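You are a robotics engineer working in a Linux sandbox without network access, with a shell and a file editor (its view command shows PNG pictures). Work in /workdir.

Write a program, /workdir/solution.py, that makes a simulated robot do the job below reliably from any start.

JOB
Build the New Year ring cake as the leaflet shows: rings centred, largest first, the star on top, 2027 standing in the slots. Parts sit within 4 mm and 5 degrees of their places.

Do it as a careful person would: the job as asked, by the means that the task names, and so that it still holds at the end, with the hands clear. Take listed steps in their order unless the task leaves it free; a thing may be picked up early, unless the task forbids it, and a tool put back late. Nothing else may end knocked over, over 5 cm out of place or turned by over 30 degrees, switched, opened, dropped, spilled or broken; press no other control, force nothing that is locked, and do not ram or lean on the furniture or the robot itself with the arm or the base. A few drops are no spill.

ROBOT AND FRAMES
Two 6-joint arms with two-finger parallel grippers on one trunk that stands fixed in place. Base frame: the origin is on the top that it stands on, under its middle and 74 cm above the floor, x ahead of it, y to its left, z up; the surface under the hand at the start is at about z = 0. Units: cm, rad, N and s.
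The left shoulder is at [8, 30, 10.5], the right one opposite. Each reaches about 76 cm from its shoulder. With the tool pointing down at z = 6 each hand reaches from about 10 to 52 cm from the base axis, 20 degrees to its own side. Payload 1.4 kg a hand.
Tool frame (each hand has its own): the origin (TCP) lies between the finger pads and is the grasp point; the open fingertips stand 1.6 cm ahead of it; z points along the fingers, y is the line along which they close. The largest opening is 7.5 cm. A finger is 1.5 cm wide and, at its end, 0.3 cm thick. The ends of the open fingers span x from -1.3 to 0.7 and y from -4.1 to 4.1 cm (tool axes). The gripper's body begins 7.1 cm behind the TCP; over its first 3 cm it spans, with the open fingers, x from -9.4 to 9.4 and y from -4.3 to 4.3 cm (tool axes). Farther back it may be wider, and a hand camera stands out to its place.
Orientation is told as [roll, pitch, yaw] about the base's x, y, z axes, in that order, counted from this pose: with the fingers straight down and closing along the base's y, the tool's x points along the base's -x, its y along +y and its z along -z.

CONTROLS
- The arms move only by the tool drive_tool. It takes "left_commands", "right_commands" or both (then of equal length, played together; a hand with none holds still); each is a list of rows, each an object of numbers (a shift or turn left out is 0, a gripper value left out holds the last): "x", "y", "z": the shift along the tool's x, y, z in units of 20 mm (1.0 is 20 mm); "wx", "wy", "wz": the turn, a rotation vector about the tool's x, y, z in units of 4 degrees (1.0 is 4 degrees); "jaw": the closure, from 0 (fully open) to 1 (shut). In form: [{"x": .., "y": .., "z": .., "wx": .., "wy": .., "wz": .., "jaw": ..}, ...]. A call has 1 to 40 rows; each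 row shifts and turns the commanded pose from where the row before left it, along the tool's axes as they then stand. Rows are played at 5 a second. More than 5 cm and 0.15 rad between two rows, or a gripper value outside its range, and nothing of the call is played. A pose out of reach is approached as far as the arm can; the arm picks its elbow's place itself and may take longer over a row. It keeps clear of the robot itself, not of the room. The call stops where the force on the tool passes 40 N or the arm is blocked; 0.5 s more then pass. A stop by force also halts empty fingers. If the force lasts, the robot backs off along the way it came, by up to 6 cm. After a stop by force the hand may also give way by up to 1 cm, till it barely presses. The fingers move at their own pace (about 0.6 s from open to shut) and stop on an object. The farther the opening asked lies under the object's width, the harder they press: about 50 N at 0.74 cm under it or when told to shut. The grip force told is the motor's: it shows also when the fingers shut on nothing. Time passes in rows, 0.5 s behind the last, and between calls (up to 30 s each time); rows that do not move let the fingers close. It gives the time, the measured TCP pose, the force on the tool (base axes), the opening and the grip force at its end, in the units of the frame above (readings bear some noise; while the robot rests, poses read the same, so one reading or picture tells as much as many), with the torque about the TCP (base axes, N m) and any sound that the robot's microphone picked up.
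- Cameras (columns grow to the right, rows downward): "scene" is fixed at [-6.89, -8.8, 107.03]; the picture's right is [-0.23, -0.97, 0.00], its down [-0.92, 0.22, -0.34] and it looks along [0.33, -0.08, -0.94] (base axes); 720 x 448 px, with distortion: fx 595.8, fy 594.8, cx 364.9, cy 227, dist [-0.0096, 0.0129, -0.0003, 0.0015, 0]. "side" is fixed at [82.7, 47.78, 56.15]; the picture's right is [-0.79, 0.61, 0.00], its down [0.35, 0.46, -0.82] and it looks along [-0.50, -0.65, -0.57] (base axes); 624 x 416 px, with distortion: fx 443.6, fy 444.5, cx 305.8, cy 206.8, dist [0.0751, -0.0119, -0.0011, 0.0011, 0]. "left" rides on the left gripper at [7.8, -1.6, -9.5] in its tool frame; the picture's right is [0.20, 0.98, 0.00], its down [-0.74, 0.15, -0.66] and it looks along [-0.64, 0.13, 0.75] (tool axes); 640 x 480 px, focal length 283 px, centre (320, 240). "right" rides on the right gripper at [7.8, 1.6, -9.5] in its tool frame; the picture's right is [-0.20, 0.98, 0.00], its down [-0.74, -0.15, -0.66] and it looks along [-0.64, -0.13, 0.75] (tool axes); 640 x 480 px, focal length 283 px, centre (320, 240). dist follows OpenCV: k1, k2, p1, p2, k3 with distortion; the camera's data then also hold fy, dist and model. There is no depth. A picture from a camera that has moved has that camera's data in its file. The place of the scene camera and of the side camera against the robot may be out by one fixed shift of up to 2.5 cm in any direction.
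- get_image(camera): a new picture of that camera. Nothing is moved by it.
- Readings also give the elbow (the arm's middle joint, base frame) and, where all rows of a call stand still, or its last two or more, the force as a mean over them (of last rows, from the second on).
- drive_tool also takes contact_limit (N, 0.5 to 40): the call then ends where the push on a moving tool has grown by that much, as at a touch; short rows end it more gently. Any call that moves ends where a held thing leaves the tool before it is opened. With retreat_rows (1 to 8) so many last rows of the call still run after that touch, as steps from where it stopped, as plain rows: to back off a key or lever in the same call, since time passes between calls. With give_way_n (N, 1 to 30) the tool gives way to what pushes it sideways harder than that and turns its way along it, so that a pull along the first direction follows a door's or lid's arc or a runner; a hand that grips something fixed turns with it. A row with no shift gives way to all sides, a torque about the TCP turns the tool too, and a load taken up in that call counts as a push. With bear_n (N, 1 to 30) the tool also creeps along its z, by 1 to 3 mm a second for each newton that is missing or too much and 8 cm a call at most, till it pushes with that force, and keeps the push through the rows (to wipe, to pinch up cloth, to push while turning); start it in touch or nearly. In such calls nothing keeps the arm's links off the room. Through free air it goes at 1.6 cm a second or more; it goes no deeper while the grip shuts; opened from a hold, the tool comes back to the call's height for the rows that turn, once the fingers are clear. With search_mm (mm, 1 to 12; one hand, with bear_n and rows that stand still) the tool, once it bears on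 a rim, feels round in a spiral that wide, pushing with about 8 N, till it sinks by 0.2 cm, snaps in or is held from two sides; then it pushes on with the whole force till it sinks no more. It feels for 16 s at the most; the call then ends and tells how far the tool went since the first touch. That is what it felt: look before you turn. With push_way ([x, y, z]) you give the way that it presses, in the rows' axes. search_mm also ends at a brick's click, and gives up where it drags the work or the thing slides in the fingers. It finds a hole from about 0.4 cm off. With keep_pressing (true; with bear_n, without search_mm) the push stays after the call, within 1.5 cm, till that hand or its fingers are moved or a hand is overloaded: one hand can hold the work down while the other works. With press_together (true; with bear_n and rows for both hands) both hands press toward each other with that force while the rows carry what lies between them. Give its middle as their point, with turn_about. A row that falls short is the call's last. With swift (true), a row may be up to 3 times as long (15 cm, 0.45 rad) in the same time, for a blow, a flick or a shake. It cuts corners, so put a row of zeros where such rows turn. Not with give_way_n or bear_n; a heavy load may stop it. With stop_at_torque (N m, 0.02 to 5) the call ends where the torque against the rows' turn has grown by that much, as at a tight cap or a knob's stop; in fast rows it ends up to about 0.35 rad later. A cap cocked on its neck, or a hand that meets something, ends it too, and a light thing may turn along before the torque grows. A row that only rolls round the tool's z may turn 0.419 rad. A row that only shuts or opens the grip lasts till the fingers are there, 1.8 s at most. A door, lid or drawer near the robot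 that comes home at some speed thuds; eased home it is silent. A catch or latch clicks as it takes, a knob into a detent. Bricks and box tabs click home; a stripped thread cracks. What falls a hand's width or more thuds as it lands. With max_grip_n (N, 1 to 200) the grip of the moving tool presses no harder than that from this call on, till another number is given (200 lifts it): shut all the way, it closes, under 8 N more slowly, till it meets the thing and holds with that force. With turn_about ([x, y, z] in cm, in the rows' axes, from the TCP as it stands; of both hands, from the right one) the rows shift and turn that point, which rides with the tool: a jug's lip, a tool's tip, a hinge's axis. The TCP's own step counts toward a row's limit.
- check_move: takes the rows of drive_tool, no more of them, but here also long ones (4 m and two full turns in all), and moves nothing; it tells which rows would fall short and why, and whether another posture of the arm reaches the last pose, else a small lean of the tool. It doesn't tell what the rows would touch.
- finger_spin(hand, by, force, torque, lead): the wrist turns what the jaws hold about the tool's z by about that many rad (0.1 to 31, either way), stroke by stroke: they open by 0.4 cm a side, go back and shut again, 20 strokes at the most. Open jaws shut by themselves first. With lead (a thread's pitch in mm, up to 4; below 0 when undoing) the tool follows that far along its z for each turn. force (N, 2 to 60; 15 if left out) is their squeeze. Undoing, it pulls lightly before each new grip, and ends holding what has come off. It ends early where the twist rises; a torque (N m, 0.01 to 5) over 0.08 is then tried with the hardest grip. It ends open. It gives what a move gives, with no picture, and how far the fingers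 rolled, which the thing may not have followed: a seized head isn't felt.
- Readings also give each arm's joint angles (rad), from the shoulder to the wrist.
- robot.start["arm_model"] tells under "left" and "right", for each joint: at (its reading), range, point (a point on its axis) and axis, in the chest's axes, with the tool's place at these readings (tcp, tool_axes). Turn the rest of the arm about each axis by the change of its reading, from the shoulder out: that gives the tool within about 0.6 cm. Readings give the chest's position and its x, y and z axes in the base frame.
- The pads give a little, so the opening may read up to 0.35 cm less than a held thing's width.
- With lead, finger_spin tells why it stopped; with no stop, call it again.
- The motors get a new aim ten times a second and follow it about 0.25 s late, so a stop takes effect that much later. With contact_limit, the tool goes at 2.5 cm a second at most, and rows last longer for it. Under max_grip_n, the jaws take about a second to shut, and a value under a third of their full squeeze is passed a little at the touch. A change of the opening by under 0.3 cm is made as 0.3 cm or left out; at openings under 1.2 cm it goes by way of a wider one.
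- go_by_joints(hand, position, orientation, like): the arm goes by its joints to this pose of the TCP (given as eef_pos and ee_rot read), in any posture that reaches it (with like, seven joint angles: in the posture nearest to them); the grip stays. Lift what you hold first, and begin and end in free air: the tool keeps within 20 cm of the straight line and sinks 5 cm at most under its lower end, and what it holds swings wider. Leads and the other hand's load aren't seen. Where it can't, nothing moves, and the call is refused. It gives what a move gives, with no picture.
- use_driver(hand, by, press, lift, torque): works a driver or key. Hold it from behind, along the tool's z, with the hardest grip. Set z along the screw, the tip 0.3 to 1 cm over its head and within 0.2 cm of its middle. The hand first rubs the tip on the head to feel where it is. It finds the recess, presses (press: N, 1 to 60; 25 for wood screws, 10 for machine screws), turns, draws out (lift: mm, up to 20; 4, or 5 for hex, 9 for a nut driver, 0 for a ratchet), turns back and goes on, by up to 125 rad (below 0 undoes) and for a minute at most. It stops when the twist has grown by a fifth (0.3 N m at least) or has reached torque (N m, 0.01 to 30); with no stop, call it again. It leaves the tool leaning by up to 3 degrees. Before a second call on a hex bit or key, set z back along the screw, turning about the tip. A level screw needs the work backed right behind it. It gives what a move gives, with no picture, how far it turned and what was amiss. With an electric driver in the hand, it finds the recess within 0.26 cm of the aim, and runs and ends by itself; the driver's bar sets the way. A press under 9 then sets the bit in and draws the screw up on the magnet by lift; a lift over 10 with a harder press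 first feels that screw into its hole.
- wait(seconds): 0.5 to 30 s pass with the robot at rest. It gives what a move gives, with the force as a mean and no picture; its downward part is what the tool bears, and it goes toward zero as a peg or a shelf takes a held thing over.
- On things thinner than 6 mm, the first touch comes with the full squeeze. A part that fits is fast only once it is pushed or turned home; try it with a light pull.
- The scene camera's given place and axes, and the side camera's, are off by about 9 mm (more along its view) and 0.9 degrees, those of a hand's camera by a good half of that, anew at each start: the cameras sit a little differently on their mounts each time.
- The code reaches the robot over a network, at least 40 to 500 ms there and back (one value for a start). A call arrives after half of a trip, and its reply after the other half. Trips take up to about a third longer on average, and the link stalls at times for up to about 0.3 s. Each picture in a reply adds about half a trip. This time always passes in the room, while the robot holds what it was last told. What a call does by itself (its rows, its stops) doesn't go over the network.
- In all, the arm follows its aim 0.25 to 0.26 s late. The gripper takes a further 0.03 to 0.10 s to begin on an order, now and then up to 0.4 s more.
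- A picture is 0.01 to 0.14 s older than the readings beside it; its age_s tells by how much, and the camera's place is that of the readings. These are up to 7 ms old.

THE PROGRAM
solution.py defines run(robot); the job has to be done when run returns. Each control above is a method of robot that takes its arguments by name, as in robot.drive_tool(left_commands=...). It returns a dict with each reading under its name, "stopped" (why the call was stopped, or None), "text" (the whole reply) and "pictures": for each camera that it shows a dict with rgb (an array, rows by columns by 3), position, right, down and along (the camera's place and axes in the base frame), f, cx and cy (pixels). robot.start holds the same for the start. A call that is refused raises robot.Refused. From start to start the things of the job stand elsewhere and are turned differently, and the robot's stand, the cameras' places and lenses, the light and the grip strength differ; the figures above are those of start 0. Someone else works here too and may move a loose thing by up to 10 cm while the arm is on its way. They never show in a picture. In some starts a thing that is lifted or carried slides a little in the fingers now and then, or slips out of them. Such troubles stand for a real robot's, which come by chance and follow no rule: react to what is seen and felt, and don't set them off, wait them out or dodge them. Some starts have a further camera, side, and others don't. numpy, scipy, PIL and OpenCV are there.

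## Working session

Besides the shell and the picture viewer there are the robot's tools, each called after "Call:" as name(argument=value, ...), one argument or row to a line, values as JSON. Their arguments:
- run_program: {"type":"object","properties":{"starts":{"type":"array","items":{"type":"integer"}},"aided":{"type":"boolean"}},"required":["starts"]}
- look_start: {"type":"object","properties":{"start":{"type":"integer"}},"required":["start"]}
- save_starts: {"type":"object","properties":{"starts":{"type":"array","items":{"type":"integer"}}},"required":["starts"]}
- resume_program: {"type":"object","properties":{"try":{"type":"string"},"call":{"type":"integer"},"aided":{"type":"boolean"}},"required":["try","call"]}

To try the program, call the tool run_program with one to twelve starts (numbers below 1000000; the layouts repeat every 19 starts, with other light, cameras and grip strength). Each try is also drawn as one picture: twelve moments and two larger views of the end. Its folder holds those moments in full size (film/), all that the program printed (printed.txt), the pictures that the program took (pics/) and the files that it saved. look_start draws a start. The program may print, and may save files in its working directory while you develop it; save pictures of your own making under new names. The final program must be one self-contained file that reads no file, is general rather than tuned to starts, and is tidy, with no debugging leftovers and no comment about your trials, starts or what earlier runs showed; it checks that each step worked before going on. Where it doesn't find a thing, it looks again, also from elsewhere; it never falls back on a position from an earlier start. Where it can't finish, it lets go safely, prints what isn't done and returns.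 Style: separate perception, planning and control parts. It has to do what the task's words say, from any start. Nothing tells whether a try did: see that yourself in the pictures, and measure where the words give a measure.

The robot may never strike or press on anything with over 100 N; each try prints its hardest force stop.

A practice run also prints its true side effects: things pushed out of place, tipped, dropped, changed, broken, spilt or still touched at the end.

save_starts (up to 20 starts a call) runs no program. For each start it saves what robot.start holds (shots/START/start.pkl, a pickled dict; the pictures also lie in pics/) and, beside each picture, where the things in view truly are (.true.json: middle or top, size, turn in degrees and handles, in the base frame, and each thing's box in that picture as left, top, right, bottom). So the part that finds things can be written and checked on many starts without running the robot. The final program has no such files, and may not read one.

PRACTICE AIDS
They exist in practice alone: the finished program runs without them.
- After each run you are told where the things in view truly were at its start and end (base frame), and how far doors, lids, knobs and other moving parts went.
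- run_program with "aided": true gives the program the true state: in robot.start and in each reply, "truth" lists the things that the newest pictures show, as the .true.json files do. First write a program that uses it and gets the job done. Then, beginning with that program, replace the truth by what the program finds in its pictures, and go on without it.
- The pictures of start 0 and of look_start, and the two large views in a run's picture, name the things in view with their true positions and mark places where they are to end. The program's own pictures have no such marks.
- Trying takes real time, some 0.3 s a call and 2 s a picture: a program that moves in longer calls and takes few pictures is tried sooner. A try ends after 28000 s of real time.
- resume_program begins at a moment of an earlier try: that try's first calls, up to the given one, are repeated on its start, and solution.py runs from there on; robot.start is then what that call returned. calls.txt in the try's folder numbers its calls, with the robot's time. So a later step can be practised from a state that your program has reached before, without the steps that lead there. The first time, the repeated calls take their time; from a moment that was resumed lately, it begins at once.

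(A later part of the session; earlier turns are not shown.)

```bash
cd /workdir; cat src/44_ring* src/46_solid* src/48_parts_seen*
```

```text
# ======================================================================================
# Perception: rings
# ======================================================================================

SILHOUETTE, ICING = 0, 1


def likeness(hues, hue):
    """1 for the given hue, falling to 0 for others."""
    return np.exp(-0.5 * (((hues - hue) / (0.11, 0.2)) ** 2).sum(-1))


class RingModel:
    """The inner and outer silhouette of a ring, and the wave of icing round its outside."""

    roughness = 0.6
    SECTION = np.array([(-0.15, 0.0), (-0.01, 0.2), (0.0, 0.8), (-0.45, 1.4),
                        (-1.18, 1.4), (-1.52, 0.82), (-1.5, 0.22), (-1.32, 0.0)])
    WAVE = np.array([(0.01, 0.28), (0.06, 0.47), (0.01, 0.83), (-0.2, 1.21), (-0.33, 1.35)])

    def __init__(self, ring):
        self.radius = ring.radius
        self.middle = ring.middle
        self.waves = ring.waves
        self.radial = circle(int(30 + 9 * ring.radius))
        self.crest = self.radial * ring.middle + RING_HEIGHT * UP

    def silhouette(self, eye):
        section = self.SECTION + (self.radius, 0)
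        radius, height = section.T
        bearing = np.arctan2(radius - (self.radial @ eye)[:, None], eye[2] - height)
        pieces = []
        for sign in (1, -1):
            touched = section[(sign * bearing).argmax(1)]
            points = self.radial * touched[:, :1] + UP * touched[:, 1:]
            along = unit(np.roll(points, -1, 0) - np.roll(points, 1, 0))
            slope = sign * (sign * bearing).max(1)[:, None]
            inward = -sign * (self.radial * np.cos(slope) + UP * np.sin(slope))
            pieces.append(Outline(points, along, inward, SILHOUETTE))
        return Outline.join(pieces)

    def icing(self, eye):
        radial = circle(8 * self.waves)
        offset, height = np.tile(self.WAVE[[2, 3, 4, 3, 2, 1, 0, 1]].T, self.waves)
        corners = radial * (self.radius + offset)[:, None] + np.outer(height, UP)
        points = (corners + np.roll(corners, -1, 0)) / 2
        along = unit(np.roll(corners, -1, 0) - corners)
        outward = unit(points - radial * self.middle - 0.6 * UP)
        wave = Outline(points, along, np.cross(along, outward), ICING)
        return wave[(outward * unit(eye - points)).sum(1) > 0.25]

    def outline(self, eye):
        outline = Outline.join([self.silhouette(eye), self.icing(eye)])
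        rays = outline.points + np.multiply.outer(np.arange(0.8, 2 * self.radius, 0.5),
                                                  unit(eye - outline.points))
        covered = np.hypot(length(rays[..., :2]) - self.middle, rays[..., 2] - 0.68) < 0.64
        return outline[~covered.any(0)]

    def edges(self, view, pose, outline, pixels, normals, reach):
        crest = view.pixels(apply(pose, self.crest))
        hues = view.nearest(view.hue, crest)[view.shows(crest)]
        hues = np.vstack([hues[likeness(hues, DOUGH_HUE) > 0.2], DOUGH_HUE])
        dough = np.sqrt(likeness(scan(view, view.hue, pixels, normals, reach, 1),
                                 np.median(hues, 0)))
        levels = scan(view, view.levels, pixels, normals, reach, 1)
        offsets, rise = find_peaks(0.5 * (dough[:, 4:] - dough[:, :-4])
                                   + length(levels[:, 4:] - levels[:, :-4]))
        blue = scan(view, view.blue, pixels, normals, reach, 3)
        lines, height = find_peaks(blue[:, 6:-6] - np.maximum(blue[:, :-12], blue[:, 12:]))
        icing = outline.kind == ICING
        return np.where(icing, lines, offsets), np.where(icing, height > 0.12, rise > 0.15)

    def score(self, view, outline, poses):
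        icing = view.pixels(apply(poses, outline.points[outline.kind == ICING]))
        rim = outline[outline.kind == SILHOUETTE]
        return (0.7 * contrast(view, view.dough, rim, poses, 0.3)
                + contrast(view, view.levels[..., 0], rim, poses, 0.25, (0.0, 0.8))
                + 0.4 * mean_shown(view, icing, view.nearest(view.icing, icing)))

    def seek(self, view, place, spread):
        """Fits the ring where it is expected and where a search finds it, and takes the
        best fit. The last value turns its icing."""
        def fit(values):
            scores = self.score(view, outline_in(view, self, place(values)), place(values + turns))
            return fit_outline(view, self, place, np.r_[spread[:-1], 10.0], (8, 5, 3, 2),
                               values + turns[scores.argmax()])

        turns = np.outer(np.arange(16) * np.pi / 8 / self.waves, np.eye(len(spread))[-1])
        found = search(view, self, place, np.r_[spread[:-1], np.pi / self.waves], 3)
        return best_of(map(fit, [0 * spread, *found]))


# ======================================================================================
# Perception: the star and the figures
# ======================================================================================

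NOTHING, CREAM, CHOCOLATE, GOLD = range(4)


def slab(corners, thickness):
    """The corners of an upright plate, from (right, up) pairs as seen from its front."""
    return np.array([(x, -right, up) for right, up in corners
                     for x in (-thickness / 2, thickness / 2)])


def stroke(one_side, other_side, thickness=0.8):
    pairs = list(zip(one_side, other_side))
    return [slab([*a, *b], thickness) for a, b in zip(pairs, pairs[1:])]


def bar(left, right, bottom, top, thickness=0.8):
    return slab(itertools.product((left, right), (bottom, top)), thickness)


def turned(*profile):
    """The corners of a round body, from (radius, height) pairs."""
    return np.vstack([circle(20) * radius + height * UP for radius, height in profile])


def star_pieces():
    rim = circle(10)[:, [1, 0]] * np.tile([[2.26], [1.02]], (5, 1)) + (0, 4.56)
    points = [slab([(0, 4.56), rim[k - 1], rim[k], rim[k + 1]], 0.68) for k in range(0, 10, 2)]
    stand = [turned((0.93, 0.0), (0.93, 1.0)), turned((1.7, 1.0), (1.7, 1.9), (0.4, 2.5)),
             turned((0.45, 2.4), (0.45, 3.6))]
    return [(piece, GOLD) for piece in points] + [(piece, CHOCOLATE) for piece in stand]


def figure_pieces(digit):
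    if digit == "0":
        right, up = np.sin(np.arange(11) * np.pi / 5), np.cos(np.arange(11) * np.pi / 5)
        strokes = stroke(zip(1.72 * right, 3.16 + 2.62 * up), zip(0.85 * right, 3.16 + 1.68 * up))
        strokes.append(bar(-0.73, 0.73, 0.78, 1.25))
    elif digit == "2":
        strokes = stroke([(-1.7, 4.27), (-1.02, 5.41), (0.04, 5.75), (1.08, 5.33), (1.58, 4.36),
                          (1.28, 3.35), (-0.82, 1.12)],
                         [(-1.01, 3.88), (-0.48, 4.74), (0, 4.91), (0.46, 4.74), (0.75, 4.32),
                          (0.61, 3.83), (-1.72, 1.52)])
        strokes += [bar(-1.72, 1.64, 1.1, 1.88), bar(-0.73, 0.73, 0.78, 1.25)]
    else:
        strokes = stroke([(1.72, 5.65), (-0.13, 0.92)], [(0.87, 5.72), (-0.98, 0.92)])
        strokes += [bar(-1.71, 1.7, 5.04, 5.82), bar(-0.6, 0.35, 0.78, 1.2)]
    return [(piece, CREAM) for piece in strokes] + [(bar(-1.71, 1.71, 0, 0.8, 0.82), CHOCOLATE)]


def rail_pieces():
    section = [(0.0, 1.05), (0.0, 1.6), (0.11, 1.81), (0.43, 1.66), (0.3, 1.05)]
    sides = enumerate([(0.5, 1.37), (1.84, 0.61)] * 2)
    return [(apply(upright(SLOT_AHEAD, sideways, 0, side * np.pi / 2),
                   [(gap + out, end, z) for out, z in section for end in (-half, half)]), GOLD)
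            for (side, (gap, half)), sideways in itertools.product(sides, SLOT_SIDEWAYS)]


class SolidModel:
    """The edges between the materials of a body that is made of convex pieces."""

    roughness = 0.5

    def __init__(self, pieces, lowest=0.0, step=0.22):
        self.pieces = [corners for corners, _ in pieces]
        self.materials = np.array([material for _, material in pieces] + [NOTHING])
        self.hulls = [ConvexHull(corners) for corners in self.pieces]
        samples = []
        for hull, material in zip(self.hulls, self.materials):
            normals = hull.equations[:, :3]
            for (face, corner), other in np.ndenumerate(hull.neighbors):
                if face < other and normals[face] @ normals[other] < 0.9999:
                    start, end = hull.points[np.delete(hull.simplices[face], corner)]
                    count = int(np.ceil(length(end - start) / step))
                    inward = -unit(normals[face] + normals[other])
                    samples.append((Outline.line(start, end, inward, count, 0.0, material),
                                    np.tile(normals[[face, other]], (count, 1, 1))))
        edges = Outline.join([edge for edge, _ in samples])
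        high = edges.points[:, 2] >= lowest
        self.all_edges = edges[high]
        self.normals = np.vstack([normals for _, normals in samples])[high]

    def first_hit(self, eye, points):
        """On the rays through the points: the first material, and how far before the point."""
        rays = unit(points - eye)
        depths = []
        for hull in self.hulls:
            slope = rays @ hull.equations[:, :3].T + 1e-12
            crossing = -(hull.equations @ np.r_[eye, 1]) / slope
            enters = np.where(slope < 0, crossing, 0).max(1)
            leaves = np.where(slope > 0, crossing, np.inf).min(1)
            depths.append(np.where(enters < leaves, enters, np.inf))
        depths.append(np.full(len(points), 1e6))
        return self.materials[np.argmin(depths, 0)], length(points - eye) - np.min(depths, 0)

    def outline(self, eye):
        facing = (self.normals * (eye - self.all_edges.points)[:, None]).sum(-1) > 0
        rim = self.all_edges[facing.any(1)]
        across = unit(np.cross(rim.along, eye - rim.points))
        rim.inward = across * np.sign((across * rim.inward).sum(1))[:, None]
        _, before = self.first_hit(eye, rim.points)
        inner, outer = (self.first_hit(eye, rim.points + depth * rim.inward)[0]
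                        for depth in (0.04, -0.04))
        farther = self.first_hit(eye, rim.points - 0.2 * rim.inward)[0]
        return rim[(before < 0.05) & (inner == rim.kind) & (outer != inner) & (farther == outer)]

    @staticmethod
    def features(view, kinds):
        images = {CREAM: view.blue, CHOCOLATE: view.cocoa, GOLD: view.golden}
        return [(kinds == kind, image) for kind, image in images.items() if (kinds == kind).any()]

    def edges(self, view, pose, outline, pixels, normals, reach):
        offsets, rise = np.zeros((2, len(pixels)))
        for chosen, image in self.features(view, outline.kind):
            offsets[chosen], rise[chosen] = find_steps(view, image, pixels[chosen],
                                                       normals[chosen], reach)
        return centred(view, pixels, normals, offsets), rise > 0.1

    def score(self, view, outline, poses):
        return sum(chosen.mean() * contrast(view, image, outline[chosen], poses, 0.18, (-0.5, 0.5))
                   for chosen, image in self.features(view, outline.kind))

    def seek(self, view, place, spread):
        return best_of(fit_outline(view, self, place, spread, (5, 3, 2, 2), values)
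                       for values in search(view, self, place, spread, 3))


# ======================================================================================
# Perception: parts at rest and in the hand
# ======================================================================================


@cache
def model_of(part, in_holder=False):
    if isinstance(part, Ring):
        return RingModel(part)
    if isinstance(part, Star):
        return SolidModel(star_pieces(), PEG_LENGTH * in_holder)
    return SolidModel(figure_pieces(part.digit), 0.75 * in_holder)


@cache
def rail_model():
    return SolidModel(rail_pieces(), BOARD_TOP)


def hide_part(view, part, pose):
    if isinstance(part, Ring):
        pieces = [turned((part.radius, 0.0), (part.radius, RING_HEIGHT))]
    else:
        pieces = model_of(part).pieces
    for corners in pieces:
        view.hide(apply(pose, corners), 2)


def measure_resting(view, part, guess, doubt, tilt=0.02):
    """The fit of a part that stands within doubt (cm) and tilt of the guess."""
    model = model_of(part, tilt_of(guess) < 0.5)
    if not isinstance(part, Ring):
        spread = np.array([doubt, doubt, 0.1 + 2 * tilt, tilt, tilt, 0.03 + doubt / 10])
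        return model.seek(view, around(guess), spread)
    spread = np.array([doubt, doubt, 0.15 + 5 * tilt, tilt, tilt, 1.0])
    fit = model.seek(view, lambda values: guess @ from_step(values * (1, 1, 1, 1, 1, 0))
                     @ turn("z", values[..., 5]), spread)
    fit.pose = fit.pose @ turn("z", -fit.values[5])
    return fit


def straightened(pose):
    """The pose without a tilt that is too slight to be told from the errors of measuring."""
    return levelled(pose, pose[2, 3]) if tilt_of(pose) < 0.06 else pose


class Held:
    """Follows a part in the fingers from picture to picture.

    Its values are a step from the planned pinch, a soft part's squash, the direction of
    that, and the turn of a ring's icing.
    """

    SLIP = np.array([0.45, 0.08, 0.3, 0.06, 0.1, 0.05, 0.05, 0.1, 1.0])
    RING_DRIFT = np.array([0.05, 0.05, 0.1, 0.04, 0.015, 0.03, 0.02, 0.05, 0.02])
    SOLID_DRIFT = np.array([0.08, 0.04, 0.06, 0.015, 0.03, 0.02, 1e-4, 1e-4, 1e-4])

    def __init__(self, part, grip, planned, reached):
        self.part = part
        self.pinch = grip.pinch
        self.planned = inverse(planned) @ grip.pinch
        step = to_step(inverse(self.planned) @ inverse(reached) @ grip.pinch)
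        self.values = np.r_[step * (1, 0, 1, 0, 1, 0), part.squash, 0.0, 0.0]
        self.seen = False
        soft = isinstance(part, Ring)
        self.drift = self.RING_DRIFT if soft else self.SOLID_DRIFT
        self.slip = self.SLIP if soft else np.r_[self.SLIP[:6], self.drift[6:]]

    @property
    def squash(self):
        return self.values[6]

    @property
    def grasp(self):
        """The tool's pose on the part as that will lie when it is let go."""
        return self.pinch @ inverse(self.planned @ from_step(self.values[:6]))

    @property
    def flat_grasp(self):
        """The same, for a part that a level surface has turned back out of its sag."""
        return self.pinch @ inverse(self.planned @ upright(*self.values[[0, 1, 2, 5]]))

    def shape(self, values):
        squash = np.tile(np.eye(4), values.shape[:-1] + (1, 1))
        squash[..., 1, 1] = values[..., 6]
        squash = turn("z", values[..., 7]) @ squash @ turn("z", -values[..., 7])
        return (self.planned @ from_step(values[..., :6]) @ squash @ inverse(self.pinch)
                @ turn("z", values[..., 8]))

    def update(self, view, tool, may_jump=True):
        """Measures the part anew; returns the share of its outline that the view bears out."""
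        def place(change):
            return tool @ self.shape(self.values + change)

        model = model_of(self.part)
        fit = fit_outline(view, model, place, self.drift, (5, 3, 2))
        if may_jump:
            jumped = model.seek(view, place, self.slip)
            fit = jumped if jumped.count > 1.1 * fit.count + 2 or not self.seen else fit
        if fit.share > 0.55:
            self.values, self.seen = self.values + fit.values, True
        return fit.share
```

```bash
cd /workdir; cat src/60_plan*
```

```text
# ======================================================================================
# Planning
# ======================================================================================

CLUTTER_TOP = 2.0
NEIGHBOURS_TOP = 14.0
POLE = (0.0, 0.0, 5.0, 200.0)
HOME_GROUND = np.array([(-15, 65, 0), (-15, -65, 0), (30, 45, 0), (30, -45, 0)])
REGRASP_COST = 8.0
NUDGE = 1.0


def region_around(point_lists):
    return ConvexHull(np.vstack(point_lists)[:, :2]).equations


def outside(region, points):
    return (points[..., :2] @ region[:, :2].T + region[:, 2]).max(-1)


def hand_spheres(side, opening):
    """Spheres (x, y, z, radius) in the tool frame that enclose the hand but for its tips."""
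    half = opening / 2
    finger = [(0.0, half + 0.3, -1.0, 0.7), (-2.3, half, -1.2, 0.5), (-4.7, half, -3.8, 0.5),
              (0.0, half + 1.0, -3.5, 0.9), (0.0, half + 1.8, -5.8, 1.0)]
    fingers = [(x, sign * y, z, radius) for x, y, z, radius in finger for sign in (-1, 1)]
    body = [(x, y, -7.2, 1.7) for x in (-7.8, -4.4, -1.0) for y in (-3.3, 0.0, 3.3)]
    camera = [(*apply(nominal_mount(side), (0, 0, -1.2)), 3.0), (3.5, 0.0, -10.5, 2.8)]
    return np.array(fingers + body + camera + [(-4.4, 0, -12.0, 4.0), (-4.4, 0, -17.0, 4.5)])


@dataclass
class Surroundings:
    """What the hand keeps clear of: upright columns (x, y, radius, top), the low clutter
    outside the patch where the job's things stand, and the tall clutter outside the reserve."""

    columns: np.ndarray
    patch: np.ndarray
    reserve: np.ndarray

    def clearance(self, centres, radii):
        x, y, radius, top = self.columns.T
        aside = np.hypot(centres[..., :1] - x, centres[..., 1:2] - y) - radius
        above = centres[..., 2:] - top
        apart = np.where((aside > 0) & (above > 0), np.hypot(aside, above), np.maximum(aside, above))
        return (np.minimum(apart.min(-1), centres[..., 2] - CLUTTER_TOP) - radii).min(-1)

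    def overhang(self, centres, radii):
        """How far the hand stands out into space where unknown things may be."""
        height = centres[..., 2]
        near, far = (outside(region, centres) + radii - 0.2 * height
                     for region in (self.patch, self.reserve))
        return np.maximum(np.minimum(near, NEIGHBOURS_TOP + radii - height), far).max(-1)


class Table:
    """What is known of the board, the parts and the ground that they stand on."""

    def __init__(self, feet):
        self.feet = feet
        self.board = None
        self.rings = [Ring(level) for level in range(RING_COUNT)]
        self.star = Star()
        self.figures = [Figure(digit, slot) for slot, digit in enumerate(YEAR)]
        self.parts = [*self.rings, self.star, *self.figures]
        self.ground = [apply(foot, 8 * circle(8)) for foot in feet]
        self.trays = []

    def map_ground(self):
        """Takes the ground under the board and under the parts found so far as known."""
        found = [part for part in self.parts if not part.lost]
        self.ground.append(apply(self.board, np.stack(grid((-14, 14), (-13, 13), (0,)), -1)))
        self.ground += [origin(part.pose) + (part.radius + 2) * circle(12) for part in found]

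    def map_trays(self):
        """The rings to either side of the board mark out a tray."""
        for side in (-1, 1):
            rims = [origin(ring.pose) + ring.radius * circle(12) for ring in self.rings if not
                    ring.lost and side * apply(inverse(self.board), origin(ring.pose))[1] > 0]
            self.trays += [region_around(rims)] if rims else []

    def stacked(self):
        """The number of rings on the board."""
        return sum(ring in self.on_board() for ring in self.rings)

    def over_board(self, pose):
        return (np.abs(apply(inverse(self.board), origin(pose))[:2]) < BOARD_HALF).all()

    def on_board(self):
        return [part for part in self.parts if not part.lost and self.over_board(part.pose)]

    def room(self, without=None, moved=None):
        poses = {part: part.pose for part in self.parts
                 if part.pose is not None and part is not without} | (moved or {})
        columns = [column for part, pose in poses.items() for column in part.columns(pose)]
        columns += [POLE] + [(*origin(foot)[:2], 3.5, 9.0) for foot in self.feet]
        return Surroundings(np.array(columns), region_around(self.ground),
                            region_around(self.ground + [HOME_GROUND]))

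    def free_spots(self, part):
        """Places on the trays where the part can be put down for a while."""
        spots = origin(self.board) + np.stack(grid(span(40, 3), span(54, 3), (TRAY_TOP,)), -1)
        on_tray = np.any([outside(tray, spots) < -part.radius for tray in self.trays], 0)
        x, y, radius, _ = self.room(part).columns.T
        apart = (np.hypot(spots[:, :1] - x, spots[:, 1:2] - y) - radius).min(1)
        return spots[on_tray & (apart > part.radius + 1.5)]


def room_for(arm, joints, room, opening, load=None):
    """The clearance of the arm in these postures, and its overhang."""
    frames = [arm.calibration.base() @ frame for frame in link_frames(np.nan_to_num(joints))]
    spheres = hand_spheres(arm.side, opening)
    if load is not None:
        spheres = np.vstack([spheres, load])
    forearm = np.stack([origin(frames[3]), (origin(frames[2]) + origin(frames[3])) / 2], -2)
    centres = np.concatenate([apply(frames[6], spheres[:, :3]), forearm], -2)
    radii = np.r_[spheres[:, 3], 5.0, 4.0]
    return room.clearance(centres, radii), room.overhang(centres, radii)


def own_clearance(arm, joints):
    return self_clearance(arm.calibration.readings(np.nan_to_num(joints))) - 0.4


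def posture_cost(arm, tools, room, opening):
    """How awkward it is for the arm to hold these tool poses; infinite where it cannot."""
    joints = arm.solve(tools)
    margin = joint_margin(arm.calibration.readings(joints))
    cost = np.full(margin.shape, np.inf)
    usable = margin > 0.02
    joints, margin = joints[usable], margin[usable]
    clearance, overhang = room_for(arm, joints, room, opening)
    own = own_clearance(arm, joints)
    cost[usable] = (4 * np.maximum(0.25 - margin, 0) + 0.15 * joints[:, 5] ** 2
                    + 0.5 * (joints[:, 4] - np.pi / 2) ** 2
                    + np.maximum(2.0 - clearance, 0) ** 2 / 2 + np.maximum(1.0 - own, 0)
                    + np.maximum(overhang - 1.0, 0) / 2
                    + np.where((clearance < -0.3) | (own < 0) | (overhang > 7.0), np.inf, 0))
    return cost


def lifted(tools, height):
    return shift(z=height) @ tools


def standing_back(arm, tool, room, opening):
    """A pose behind a lifted tool pose, for a wider view, as far as the arm has room."""
    back, up = grid(np.arange(0.0, 5.1, 1.0), (0.0, 1.0, 2.0))
    tools = shift(z=up) @ tool @ shift(z=-back)
    return tools[(posture_cost(arm, tools, room, opening) - 0.5 * back + 0.1 * up).argmin()]


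def handling_cost(arm, part, poses, grip, room):
    """For each way to hold the part and each pose of it, the cost to take it or set it down."""
    tools = poses @ grip.poses[:, None]
    stages = [(tools, grip.opening), (tools, grip.width), (lifted(tools, part.lift), grip.opening)]
    if part.swing:
        stages += [(lifted(poses @ part.swung(share) @ grip.poses[:, None], height), grip.width)
                   for share, height in ((0.5, 0.0), (1.0, part.lift))]
    cost = np.max([posture_cost(arm, stage, room, opening) for stage, opening in stages], 0)
    return cost + 4 * tilt_of(tools @ FINGERS_DOWN) ** 2


@dataclass
class Transfer:
    """How an arm moves a part: as if turned by stance, with the tool at grasp, to the goal."""

    arm: "Arm"
    grip: Grip
    grasp: np.ndarray
    stance: np.ndarray
    goal: np.ndarray
    cost: float


def plan_transfer(arms, part, goals, room, extra=0.0):
    """The cheapest way to bring the part to one of the goals, each with its extra cost."""
    plans = []
    stances = (part.symmetries[:, None] @ part.play).reshape(-1, 4, 4)
    starts = part.pose @ stances
    nearby = length(origin(goals) - origin(part.pose)) < NUDGE
    turning = ((0.05 + 50 * nearby) * wrap(yaw_of(starts)[:, None] - yaw_of(goals)) ** 2
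               + 12 * tilt_of(stances)[:, None])
    for arm, grip in itertools.product(arms, part.grips):
        take, put = (handling_cost(arm, part, poses, grip, room) for poses in (starts, goals))
        rolls = [np.nan_to_num(arm.solve(poses @ grip.poses[:, None]))[..., 5]
                 for poses in (starts, goals)]
        cost = (take[:, :, None] + (put + extra)[:, None] + grip.cost + arm.start_up_cost
                + turning + part.swing * (rolls[0][:, :, None] - rolls[1][:, None]) ** 2)
        grasp, start, goal = np.unravel_index(cost.argmin(), cost.shape)
        plans.append(Transfer(arm, grip, grip.poses[grasp], stances[start], goals[goal],
                              cost.min()))
    return min(plans, key=lambda plan: plan.cost)


def plan_move(arms, table, part):
    """The next transfer: to the goal, or to a free spot from which another grasp leads there."""
    room, spots = table.room(part), table.free_spots(part)
    goals = part.goal(table.board) @ part.symmetries
    direct = plan_transfer(arms, part, goals, room)
    if direct.cost < REGRASP_COST or not len(spots):
        return direct
    spots = spots[::1 + len(spots) // 20]
    stops = (shift(*spots.T)[:, None] @ Ring.symmetries[::2]).reshape(-1, 4, 4)
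    onward = np.min([(handling_cost(arm, part, stops, grip, room) + grip.cost + arm.start_up_cost
                      + handling_cost(arm, part, goals, grip, room).min(1, keepdims=True)).min(0)
                     for arm, grip in itertools.product(arms, part.grips)], 0)
    staged = plan_transfer(arms, part, stops, room, onward + REGRASP_COST)
    return min(direct, staged, key=lambda plan: plan.cost)


def plan_figures(arms, table):
    """The figures, each with a slot for its digit, in the order that is easiest to place."""
    def goal(figure, slot):
        return shift(*apply(table.board, (0, SLOT_SIDEWAYS[slot] - SLOT_SIDEWAYS[figure.slot], 0))
                     - origin(table.board)) @ figure.goal(table.board)

    @cache
    def cost(figure, slot, done):
        room = table.room(figure, {other: goal(other, place) for other, place in done})
        return min(plan_transfer(arms, figure, goal(figure, slot)[None], room).cost, 25.0)

    sharings = [list(zip(table.figures, slots)) for slots in itertools.permutations(range(4))
                if all(YEAR[slot] == figure.digit for figure, slot in zip(table.figures, slots))]
    orders = [order for pairs in sharings for order in itertools.permutations(pairs)]
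    return min(orders, key=lambda order: sum(cost(*pair, frozenset(order[:index]))
                                             for index, pair in enumerate(order)))


def plan_view(arm, target, distance, room):
    """A posture whose camera looks down on the target as steeply as may be."""
    tools = aiming(arm, target, *grid((distance, distance + 4.0), span(2.4, 0.2),
                                      np.arange(-0.6, 0.7, 0.1), span(0.6, 0.2)))
    slant = np.arccos(unit(origin(tools @ arm.calibration.mount()) - target)[:, 2])
    cost = posture_cost(arm, tools, room, FULL_OPENING) + 10 * slant ** 2
    return arm.solve(tools[cost.argmin()])


def raised(arm, joints, height):
    """A posture with the tool at this height, leaning out and drawn in only as needed."""
    tool = forward(joints)
    if tool[2, 3] >= height:
        return joints
    lean, inward = grid(np.arange(0, 0.9, 0.1), np.arange(-6.0, 22.0, 2.0))
    plane = upright(tool[0, 3], tool[1, 3], tool[2, 3], joints[0])
    postures = backward(plane @ shift(-inward, 0, height - tool[2, 3]) @ turn("y", -lean)
                        @ inverse(plane) @ tool)
    cost = np.where(joint_margin(postures) > 0.06, 20 * lean + np.abs(inward), np.inf)
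    return postures[cost.argmin()] if np.isfinite(cost.min()) else joints


def plan_route(arm, goal, room, opening, load=None):
    """The corners of the shortest joint-space route that keeps well clear of everything."""
    start = arm.joints
    routes = [[goal]]
    for height in range(8, 37, 4):
        first, second = raised(arm, start, height), raised(arm, goal, height)
        routes += [[first, goal], [second, goal], [first, second, goal]]

    def cost(route):
        joints = np.vstack([np.linspace(a, b, 20) for a, b in zip([start] + route, route)])
        way = np.r_[0, np.cumsum(length(np.diff(origin(forward(joints)), axis=0)))]
        clearance, overhang = room_for(arm, joints, room, opening, load)
        wanted = np.minimum(clearance[0] + 0.3 * way, clearance[-1] + 0.3 * (way[-1] - way))
        allowed = max(overhang[0], overhang[-1], 1.0)
        return (way[-1] + 60 * max((np.minimum(wanted, 3.5) - clearance).max(), 0)
                + 100 * max(-own_clearance(arm, joints).min(), 0)
                + 10 * max(overhang.max() - allowed, 0))

    return min(routes, key=cost)


def aiming(arm, target, distance, yaw, pitch, roll=0.0, pixel=(0.0, -100.0)):
    """Tool poses whose camera has the target at this distance and offset from its centre."""
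    tools = turn("z", yaw) @ turn("y", pitch) @ turn("x", roll) @ FINGERS_DOWN
    mount = arm.calibration.mount()
    ray = mount[:3, :3] @ unit(np.array([*pixel, 283.0]))
    offset = origin(mount) + np.multiply.outer(distance, ray)
    tools[..., :3, 3] = target - (tools[..., :3, :3] @ offset[..., None])[..., 0]
    return tools


def plan_calibration(arm, board, room, count=9):
    """Postures, as unlike as may be, that all have the board in view from a safe height."""
    tools = aiming(arm, origin(board), *grid((23.0, 28.0, 34.0, 40.0), span(2.4, 0.4),
                                             (-0.7, -0.45, -0.2, 0.05), (-0.3, 0.0, 0.3)))
    joints = arm.solve(tools)
    joints = joints[(joint_margin(joints) > 0.1) & (np.abs(joints[:, 5]) < 1.7)]
    clearance, overhang = room_for(arm, joints, room, FULL_OPENING)
    joints = joints[(clearance > 5.0) & (overhang < 0.0) & (own_clearance(arm, joints) > 2.0)]
    scaled = joints * (1.0, 1.5, 1.5, 1.5, 1.5, 0.7)
    chosen = [length(scaled - np.median(scaled, 0)).argmin()]
    while len(chosen) < count:
        chosen.append(length(scaled[:, None] - scaled[chosen]).min(1).argmax())
    return sorted(joints[chosen], key=lambda posture: posture[5])
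```

```bash
cd /workdir; cat src/70_arm* src/75_handling* src/80_builder*
```

```text
# ======================================================================================
# Control: one arm
# ======================================================================================


class Trouble(Exception):
    """A step did not go as it should."""


def steps_along(path):
    """The tool's steps from one posture to the next, along its own axes."""
    poses = forward(path)
    return to_step(inverse(poses[:-1]) @ poses[1:])


def jaw_for(opening):
    return float(np.clip(1 - opening / FULL_OPENING, 0, 1))


class Arm:
    """Moves one arm to true tool poses, leading each joint by what its friction takes."""

    FRICTION = np.array([0.005, 0.005, 0.011, 0.010, 0.010, 0.008])
    LOAD_FRICTION = np.array([0.0, 0.25, 0.0, 0.0, 0.0, 0.0])
    PRESLIDE = np.array([0.0032, 0.001, 0.0005, 0.0015, 0.003, 0.0015])

    def __init__(self, robot, side):
        self.robot = robot
        self.side = side
        self.foot = shift(*robot.start["arm_model"][side]["point"][0][:2])
        self.calibration = Calibration(self.foot, nominal_mount(side))
        self.friction = self.FRICTION
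        self.start_up_cost = 2.0
        self.parked = np.array([1.75 if side == "left" else -1.75, -0.2, 1.7, 1.3, np.pi / 2, 0.0])
        self.note(robot.start)
        self.aim = self.readings

    def note(self, reply):
        pose = shift(*reply[f"{self.side}_eef_pos"])
        pose[:3, :3] = Rotation.from_euler("xyz", reply[f"{self.side}_ee_rot"]).as_matrix()
        self.readings = backward(inverse(self.foot) @ pose @ FINGERS_DOWN)
        self.opening = reply[f"{self.side}_gripper_width"]
        self.holding = reply[f"{self.side}_grip_force"] > 1.0

    @property
    def tool(self):
        return self.calibration.tool(self.readings)

    @property
    def joints(self):
        return self.calibration.true_joints(self.readings)

    def solve(self, tools):
        return backward(inverse(self.calibration.base()) @ tools)

    def anchor(self, readings):
        """Gives the arm an absolute aim, from which later rows count."""
        pose = self.foot @ forward(readings) @ FINGERS_DOWN
        angles = Rotation.from_matrix(pose[:3, :3]).as_euler("xyz")
        self.note(self.robot.go_by_joints(hand=self.side, position=origin(pose).tolist(),
                                          orientation=angles.tolist()))
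        self.aim = readings

    def play(self, rows, **options):
        for first in range(0, len(rows), 40):
            reply = self.robot.drive_tool(**{f"{self.side}_commands": rows[first:first + 40]},
                                          **options)
            self.note(reply)
            if reply["stopped"]:
                self.aim = self.readings
                raise Trouble(f"the {self.side} arm was stopped: {reply['stopped']}")

    def load_factor(self, readings):
        return 1 + self.LOAD_FRICTION * np.abs(gravity_torques(readings))

    def follow(self, path, opening=None):
        """Runs through true joint angles, one row for each."""
        wanted = self.calibration.readings(np.asarray(path))
        steps = np.diff([self.readings, *wanted], axis=0)
        lead, aims = self.aim - self.readings, [self.aim]
        for readings, step, band in zip(wanted, steps, self.friction * self.load_factor(wanted)):
            stuck = np.abs(readings - self.readings) < 0.025
            full = np.sign(step) * np.maximum(band, stuck * np.sign(step) * lead)
            lead = full + (lead - full) * np.exp(-np.abs(step) / self.PRESLIDE)
            aims.append(readings + lead)
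        moves = steps_along(aims)
        if length(moves[:, 3:]).max() > 0.14 or length(moves[:, :3]).max() > 4.8:
            moves = steps_along(np.vstack([np.linspace(a, b, 3)[:-1] for a, b
                                           in zip(aims, aims[1:])] + aims[-1:]))
        moves /= np.repeat([2.0, np.radians(4)], 3)
        rows = [dict(zip(("x", "y", "z", "wx", "wy", "wz"), move.tolist())) for move in moves]
        if opening is not None:
            rows[0]["jaw"] = jaw_for(opening)
        self.play(rows)
        self.aim = aims[-1]
        return steps[-3:].sum(0)

    def travel(self, corners, opening=None, speed=3.0, learn=True):
        """Goes through postures on straight lines in joint space, easing in and out."""
        corners = np.array([self.joints, *corners])
        dense = np.vstack([np.linspace(a, b, 20, endpoint=False)
                           for a, b in zip(corners, corners[1:])] + [corners[-1:]])
        moves = steps_along(dense)
        way = np.r_[0, np.cumsum(np.maximum(length(moves[:, :3]), 32 * length(moves[:, 3:])))]
        count = int(np.ceil(way[-1] / speed)) + 3
        pace = np.minimum(1, np.minimum((np.arange(count) + 1) / 2,
                                        0.14 * (count - np.arange(count)) ** 1.5))
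        marks = np.cumsum(pace) / pace.sum() * way[-1]
        path = np.stack([np.interp(marks, way, column) for column in dense.T], -1)
        last = self.follow(path, opening)
        if learn:
            met = np.sign(last) * (self.aim - self.readings) / self.load_factor(self.readings)
            met = np.clip(met, 0.4 * self.FRICTION, 2.0 * self.FRICTION)
            self.friction = self.friction + 0.15 * (met - self.friction) * (np.abs(last) > 0.015)

    def line(self, tool, opening=None, speed=1.5, learn=True):
        """Goes straight to a tool pose."""
        corners = self.solve(between(self.tool, tool, np.linspace(0, 1, 5)[1:]))
        if joint_margin(corners).min() < -0.2:
            raise Trouble(f"the {self.side} arm cannot reach")
        self.travel(corners, opening, speed, learn)

    def settle(self, tool, tolerance=0.08, tries=4):
        """Works the joints to where the tool is within tolerance (cm) of the pose."""
        for _ in range(tries):
            error = to_step(inverse(tool) @ self.tool)
            if length(error[:3]) < tolerance and length(error[3:]) < 0.015:
                break
            now, goal = self.joints, self.solve(tool)
            goal = np.where(np.abs(goal - now) > 0.0008, goal, now)
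            self.follow([(now + goal) / 2, goal])

    def lower(self, tool, step=0.35):
        """Lets the tool down to a pose step by step, or till something bears it."""
        while (left := self.tool[2, 3] - tool[2, 3]) > 0.1:
            wanted = min(step, left)
            self.follow(self.solve(lifted(tool, left - wanted * np.array([0.5, 1.0]))))
            if left - (self.tool[2, 3] - tool[2, 3]) < 0.4 * wanted:
                break

    def go(self, joints, room, opening=FULL_OPENING):
        """Goes round all that is in the way, with an empty hand."""
        route = plan_route(self, joints, room, max(opening, self.opening))
        self.travel(route, opening, speed=3.7)

    def set_opening(self, opening, force=200.0):
        self.play([{"jaw": jaw_for(opening)}], max_grip_n=force)

    def picture(self):
        return self.robot.get_image(camera=self.side)["pictures"][self.side]

    def look(self):
        view = View(self.picture(), self.calibration.camera(self.readings))
        view.hide_hand(self.tool, self.opening)
        return view

    def wake(self):
        self.anchor(raised(self, self.joints, 16.0))
        self.travel([raised(self, self.joints, 24.0), self.parked], FULL_OPENING, speed=3.7)

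    def calibrate(self, table):
        """Looks at the board from many postures, and learns from that where the hand is."""
        room, shots = table.room(), []
        for posture in plan_calibration(self, table.board, room):
            self.go(posture, room)
            shots.append((self.readings, self.picture()))
        calibration = fit_calibration(self.foot, self.side, shots, self.opening, table.board,
                                      table.stacked())
        if calibration is None:
            raise Trouble(f"the {self.side} camera did not see enough of the board")
        self.calibration = calibration
        self.start_up_cost = 0.0


# ======================================================================================
# Control: moving one part
# ======================================================================================


class Handling:
    """One transfer of a part, in which the hand's camera checks each step.

    start and goal are where this camera has the part and its seat, so its own error cancels.
    """

    def __init__(self, table, part, plan):
        self.table, self.part, self.plan = table, part, plan
        self.arm, self.grip = plan.arm, plan.grip
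        self.start, self.goal = part.pose, plan.goal
        self.room = table.room(part)
        self.held = None

    @property
    def pick(self):
        return self.start @ self.plan.stance @ self.plan.grasp

    @property
    def held_pose(self):
        return self.arm.tool @ inverse(self.held.grasp)

    def run(self):
        self.approach()
        try:
            self.take()
            self.move()
        except Trouble:
            if self.arm.holding:
                self.put_back()
            raise
        finally:
            self.let_go()
        self.sight(0.5)

    def board_error(self, view, pose):
        """What takes the board to where the view has it, with the part at this pose on it."""
        table = self.table
        if not table.over_board(pose):
            return np.eye(4)
        hide_part(view, self.part, pose)
        for other in table.on_board():
            if other is not self.part and not isinstance(other, Ring):
                hide_part(view, other, other.pose)
        fit = measure_board(view, table.board, table.stacked(), 0.15, 0.005)
        return fit.pose @ inverse(table.board) if fit.share > 0.7 and fit.count > 25 else np.eye(4)

    def sight(self, doubt):
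        """Measures the part where it rests."""
        part, view = self.part, self.arm.look()
        fit = measure_resting(view, part, self.start, doubt)
        part.lost = not fit.sound
        if part.lost:
            raise Trouble(f"{part.name} is not where it was")
        step = to_step(inverse(self.start) @ fit.pose)
        self.start = straightened(fit.pose)
        part.pose = straightened(inverse(self.board_error(view, fit.pose)) @ fit.pose)
        if length(step[:3]) > 2.5 or length(step[3:]) > 0.25:
            raise Trouble(f"{part.name} has moved")

    def approach(self):
        arm, part, opening = self.arm, self.part, self.grip.opening
        stand = standing_back(arm, lifted(self.pick, part.lift), self.room, opening)
        arm.go(arm.solve(stand), self.table.room(), opening)
        self.sight(1.5)
        arm.line(lifted(self.pick, part.lift))
        arm.settle(lifted(self.pick, part.lift), 0.15)
        self.sight(0.4)
        arm.line(self.pick, learn=False)
        arm.settle(self.pick, 0.12, 2)

    def take(self):
        reached = inverse(self.start @ self.plan.stance) @ self.arm.tool
        self.held = Held(self.part, self.grip, self.plan.grasp, reached)
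        self.close()
        self.track()

    def move(self):
        self.pick_up()
        self.track()
        self.deliver(self.plan.goal)

    def track(self, seat=None, may_jump=True):
        """Measures the part in the fingers, and the seat that it is to go to."""
        if not self.arm.holding:
            raise Trouble(f"{self.part.name} is not in the fingers")
        view = self.arm.look()
        self.held.update(view, self.arm.tool, may_jump)
        if seat is not None and self.table.over_board(seat):
            seen = self.find_seat(view, seat)
            self.goal = self.goal if seen is None else levelled(seen, seen[2, 3])

    def carry(self, tool):
        spheres = self.part.spheres
        load = np.c_[apply(inverse(self.held.grasp), spheres[:, :3]), spheres[:, 3]]
        joints = self.arm.solve(tool)
        if joint_margin(joints) < -0.2:
            raise Trouble(f"the {self.arm.side} arm cannot reach")
        self.arm.travel(plan_route(self.arm, joints, self.room, self.grip.width, load), speed=2.5)

    def put_back(self):
        self.goal = self.start @ self.plan.stance
        self.arm.line(lifted(self.arm.tool, 1.0))
        self.deliver(self.goal)

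    def let_go(self):
        arm, part = self.arm, self.part
        part.lost = not arm.holding
        if arm.holding:
            self.start = levelled(self.held_pose, self.goal[2, 3])
        else:
            self.start = levelled(self.held_pose, TRAY_TOP)
        part.pose = self.start
        opening = min(self.grip.width + self.spare_opening, FULL_OPENING)
        arm.set_opening(opening)
        above = lifted(arm.tool, part.lift)
        arm.line(above)
        arm.line(standing_back(arm, above, self.room, opening), speed=3.0)


class RingHandling(Handling):
    spare_opening = 1.0

    def close(self):
        """Presses briefly, so that the pads bed in, and then holds lightly."""
        self.arm.set_opening(0.53 * self.grip.width, self.part.squeeze)
        self.arm.play([{}], max_grip_n=2.0)

    def move(self):
        if length(origin(self.goal) - origin(self.start)) < NUDGE:
            self.track(self.plan.goal, may_jump=False)
            self.align(self.plan.goal)
        else:
            super().move()

    def pick_up(self):
        arm, ring, grasp = self.arm, self.part, self.held.flat_grasp
        tools = arm.tool @ inverse(grasp) @ ring.swung(np.arange(1, 7) / 6, self.held.squash) @ grasp
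        if ring.swing:
            arm.travel(arm.solve(tools), speed=2.0)
        arm.line(lifted(tools[-1], ring.lift))

    def find_seat(self, view, seat):
        return self.board_error(view, self.held_pose) @ seat

    def landing(self, shares):
        """The ring's poses as it is swung down, with its far side on the wall below."""
        ring, squash = self.part, self.held.squash
        on_ring = ring.swing and self.goal[2, 3] > DISC_TOP + RING_HEIGHT / 2
        beyond = ring.middle + 0.2 - ring.far_side(squash) if on_ring else 0.0
        return self.goal @ shift(y=beyond) @ ring.swung(shares, squash)

    def deliver(self, seat):
        arm, held = self.arm, self.held
        self.carry(lifted(self.landing(1.0) @ held.grasp, 2.0))
        self.track(seat)
        if self.part.swing:
            shares = np.linspace(1, 0, 7)
            tools = self.landing(shares) @ between(held.flat_grasp, held.grasp, shares)
            arm.travel(arm.solve(lifted(tools, 0.1)), speed=1.5)
            self.track(seat)
        self.align(seat)

    def align(self, seat):
        """Brings the ring over its place, barely lifted, and lets it down there."""
        def tool(height):
            return lifted(self.goal @ (held.flat_grasp if self.part.swing else held.grasp), height)

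        arm, held, height = self.arm, self.held, 0.1 if self.part.swing else 0.3
        arm.line(tool(height), learn=False)
        for _ in range(3):
            arm.settle(tool(height), 0.08, 3)
            self.track(seat, may_jump=False)
            if length((origin(tool(height)) - origin(arm.tool))[:2]) < 0.1:
                break
        arm.settle(tool(-0.2), 0.1, 1)


class SolidHandling(Handling):
    """Stands the star or a figure in its seat, or the star on a tray."""

    spare_opening = 1.5
    PROBES = [(0, 0), (0, 0), (0.16, 0), (-0.16, 0), (0, 0.22), (0, -0.22), (0.3, 0), (-0.3, 0)]

    def close(self):
        self.arm.set_opening(self.grip.width - 0.4, self.part.squeeze)

    def pick_up(self):
        self.arm.line(lifted(self.arm.tool, self.part.lift))

    def find_seat(self, view, seat):
        """The seat as the view has the slots' rails or the top ring, or None."""
        table, part = self.table, self.part
        error = self.board_error(view, self.held_pose)
        if isinstance(part, Figure):
            spread = np.array([0.3, 0.3, 0.1, 0.005, 0.005, 0.01])
            fit = fit_outline(view, rail_model(), around(error @ table.board), spread, (6, 4, 3, 2))
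            seen = fit.pose @ inverse(table.board) @ seat
        else:
            fit = measure_resting(view, table.rings[-1], error @ table.rings[-1].pose, 0.2, 0.005)
            seen = shift(*origin(fit.pose) + (RING_HEIGHT - PEG_LENGTH) * UP - origin(seat)) @ seat
        return seen if fit.share > 0.5 and fit.count > 25 else None

    def deliver(self, seat):
        def tool(height):
            return lifted(self.goal @ shift(*probe) @ self.held.grasp, height)

        arm, hover, probe, rim = self.arm, self.part.seat_depth + 0.35, (0, 0), -np.inf
        self.carry(tool(hover + 1.5))
        self.track(seat)
        for probe in self.PROBES:
            arm.line(tool(hover), learn=False)
            for _ in range(3):
                arm.settle(tool(hover), 0.05, 3)
                self.track(seat)
                if length((origin(tool(hover)) - origin(arm.tool))[:2]) < 0.07:
                    break
            arm.lower(tool(-0.25))
            self.track(may_jump=False)
            height = self.held_pose[2, 3] - self.goal[2, 3]
            if height < max(0.25, rim - 0.45):
                return
            rim = max(rim, height)
        raise Trouble(f"{self.part.name} does not go into its seat")


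# ======================================================================================
# Control: the job
# ======================================================================================


class Builder:
    ATTEMPTS = 10

    def __init__(self, robot):
        self.robot = robot
        self.arms = [Arm(robot, "right"), Arm(robot, "left")]
        self.table = Table([arm.foot for arm in self.arms])

    def build(self):
        table = self.table
        for arm in self.arms:
            arm.wake()
        self.survey()
        for part in [*table.rings, table.star]:
            self.place(part)
        for figure, slot in plan_figures(self.arms, table):
            figure.slot = slot
            self.place(figure)
        self.park()

    def park(self, but=None):
        for arm in self.arms:
            if arm is not but and length(arm.joints - arm.parked) > 0.3:
                arm.go(arm.parked, self.table.room())

    def place(self, part):
        nudges = 0
        for _ in range(self.ATTEMPTS):
            try:
                if part.lost:
                    self.find(part)
                aside, up, turned_by = part.offset(self.table.board)
                if aside < (0.2 if nudges < 2 else 0.33) and up < 0.4 and turned_by < 0.07:
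                    return
                nudges += aside < NUDGE
                self.move(part)
            except (Trouble, self.robot.Refused) as trouble:
                print(trouble)
        raise Trouble(f"{part.name} could not be put in its place")

    def move(self, part):
        plan = plan_move(self.arms, self.table, part)
        self.park(but=plan.arm)
        if plan.arm.start_up_cost:
            plan.arm.calibrate(self.table)
            return self.move(part)
        if not np.isfinite(plan.cost):
            raise Trouble(f"{part.name} is out of reach")
        (RingHandling if isinstance(part, Ring) else SolidHandling)(self.table, part, plan).run()


def run(robot):
    Builder(robot).build()
```

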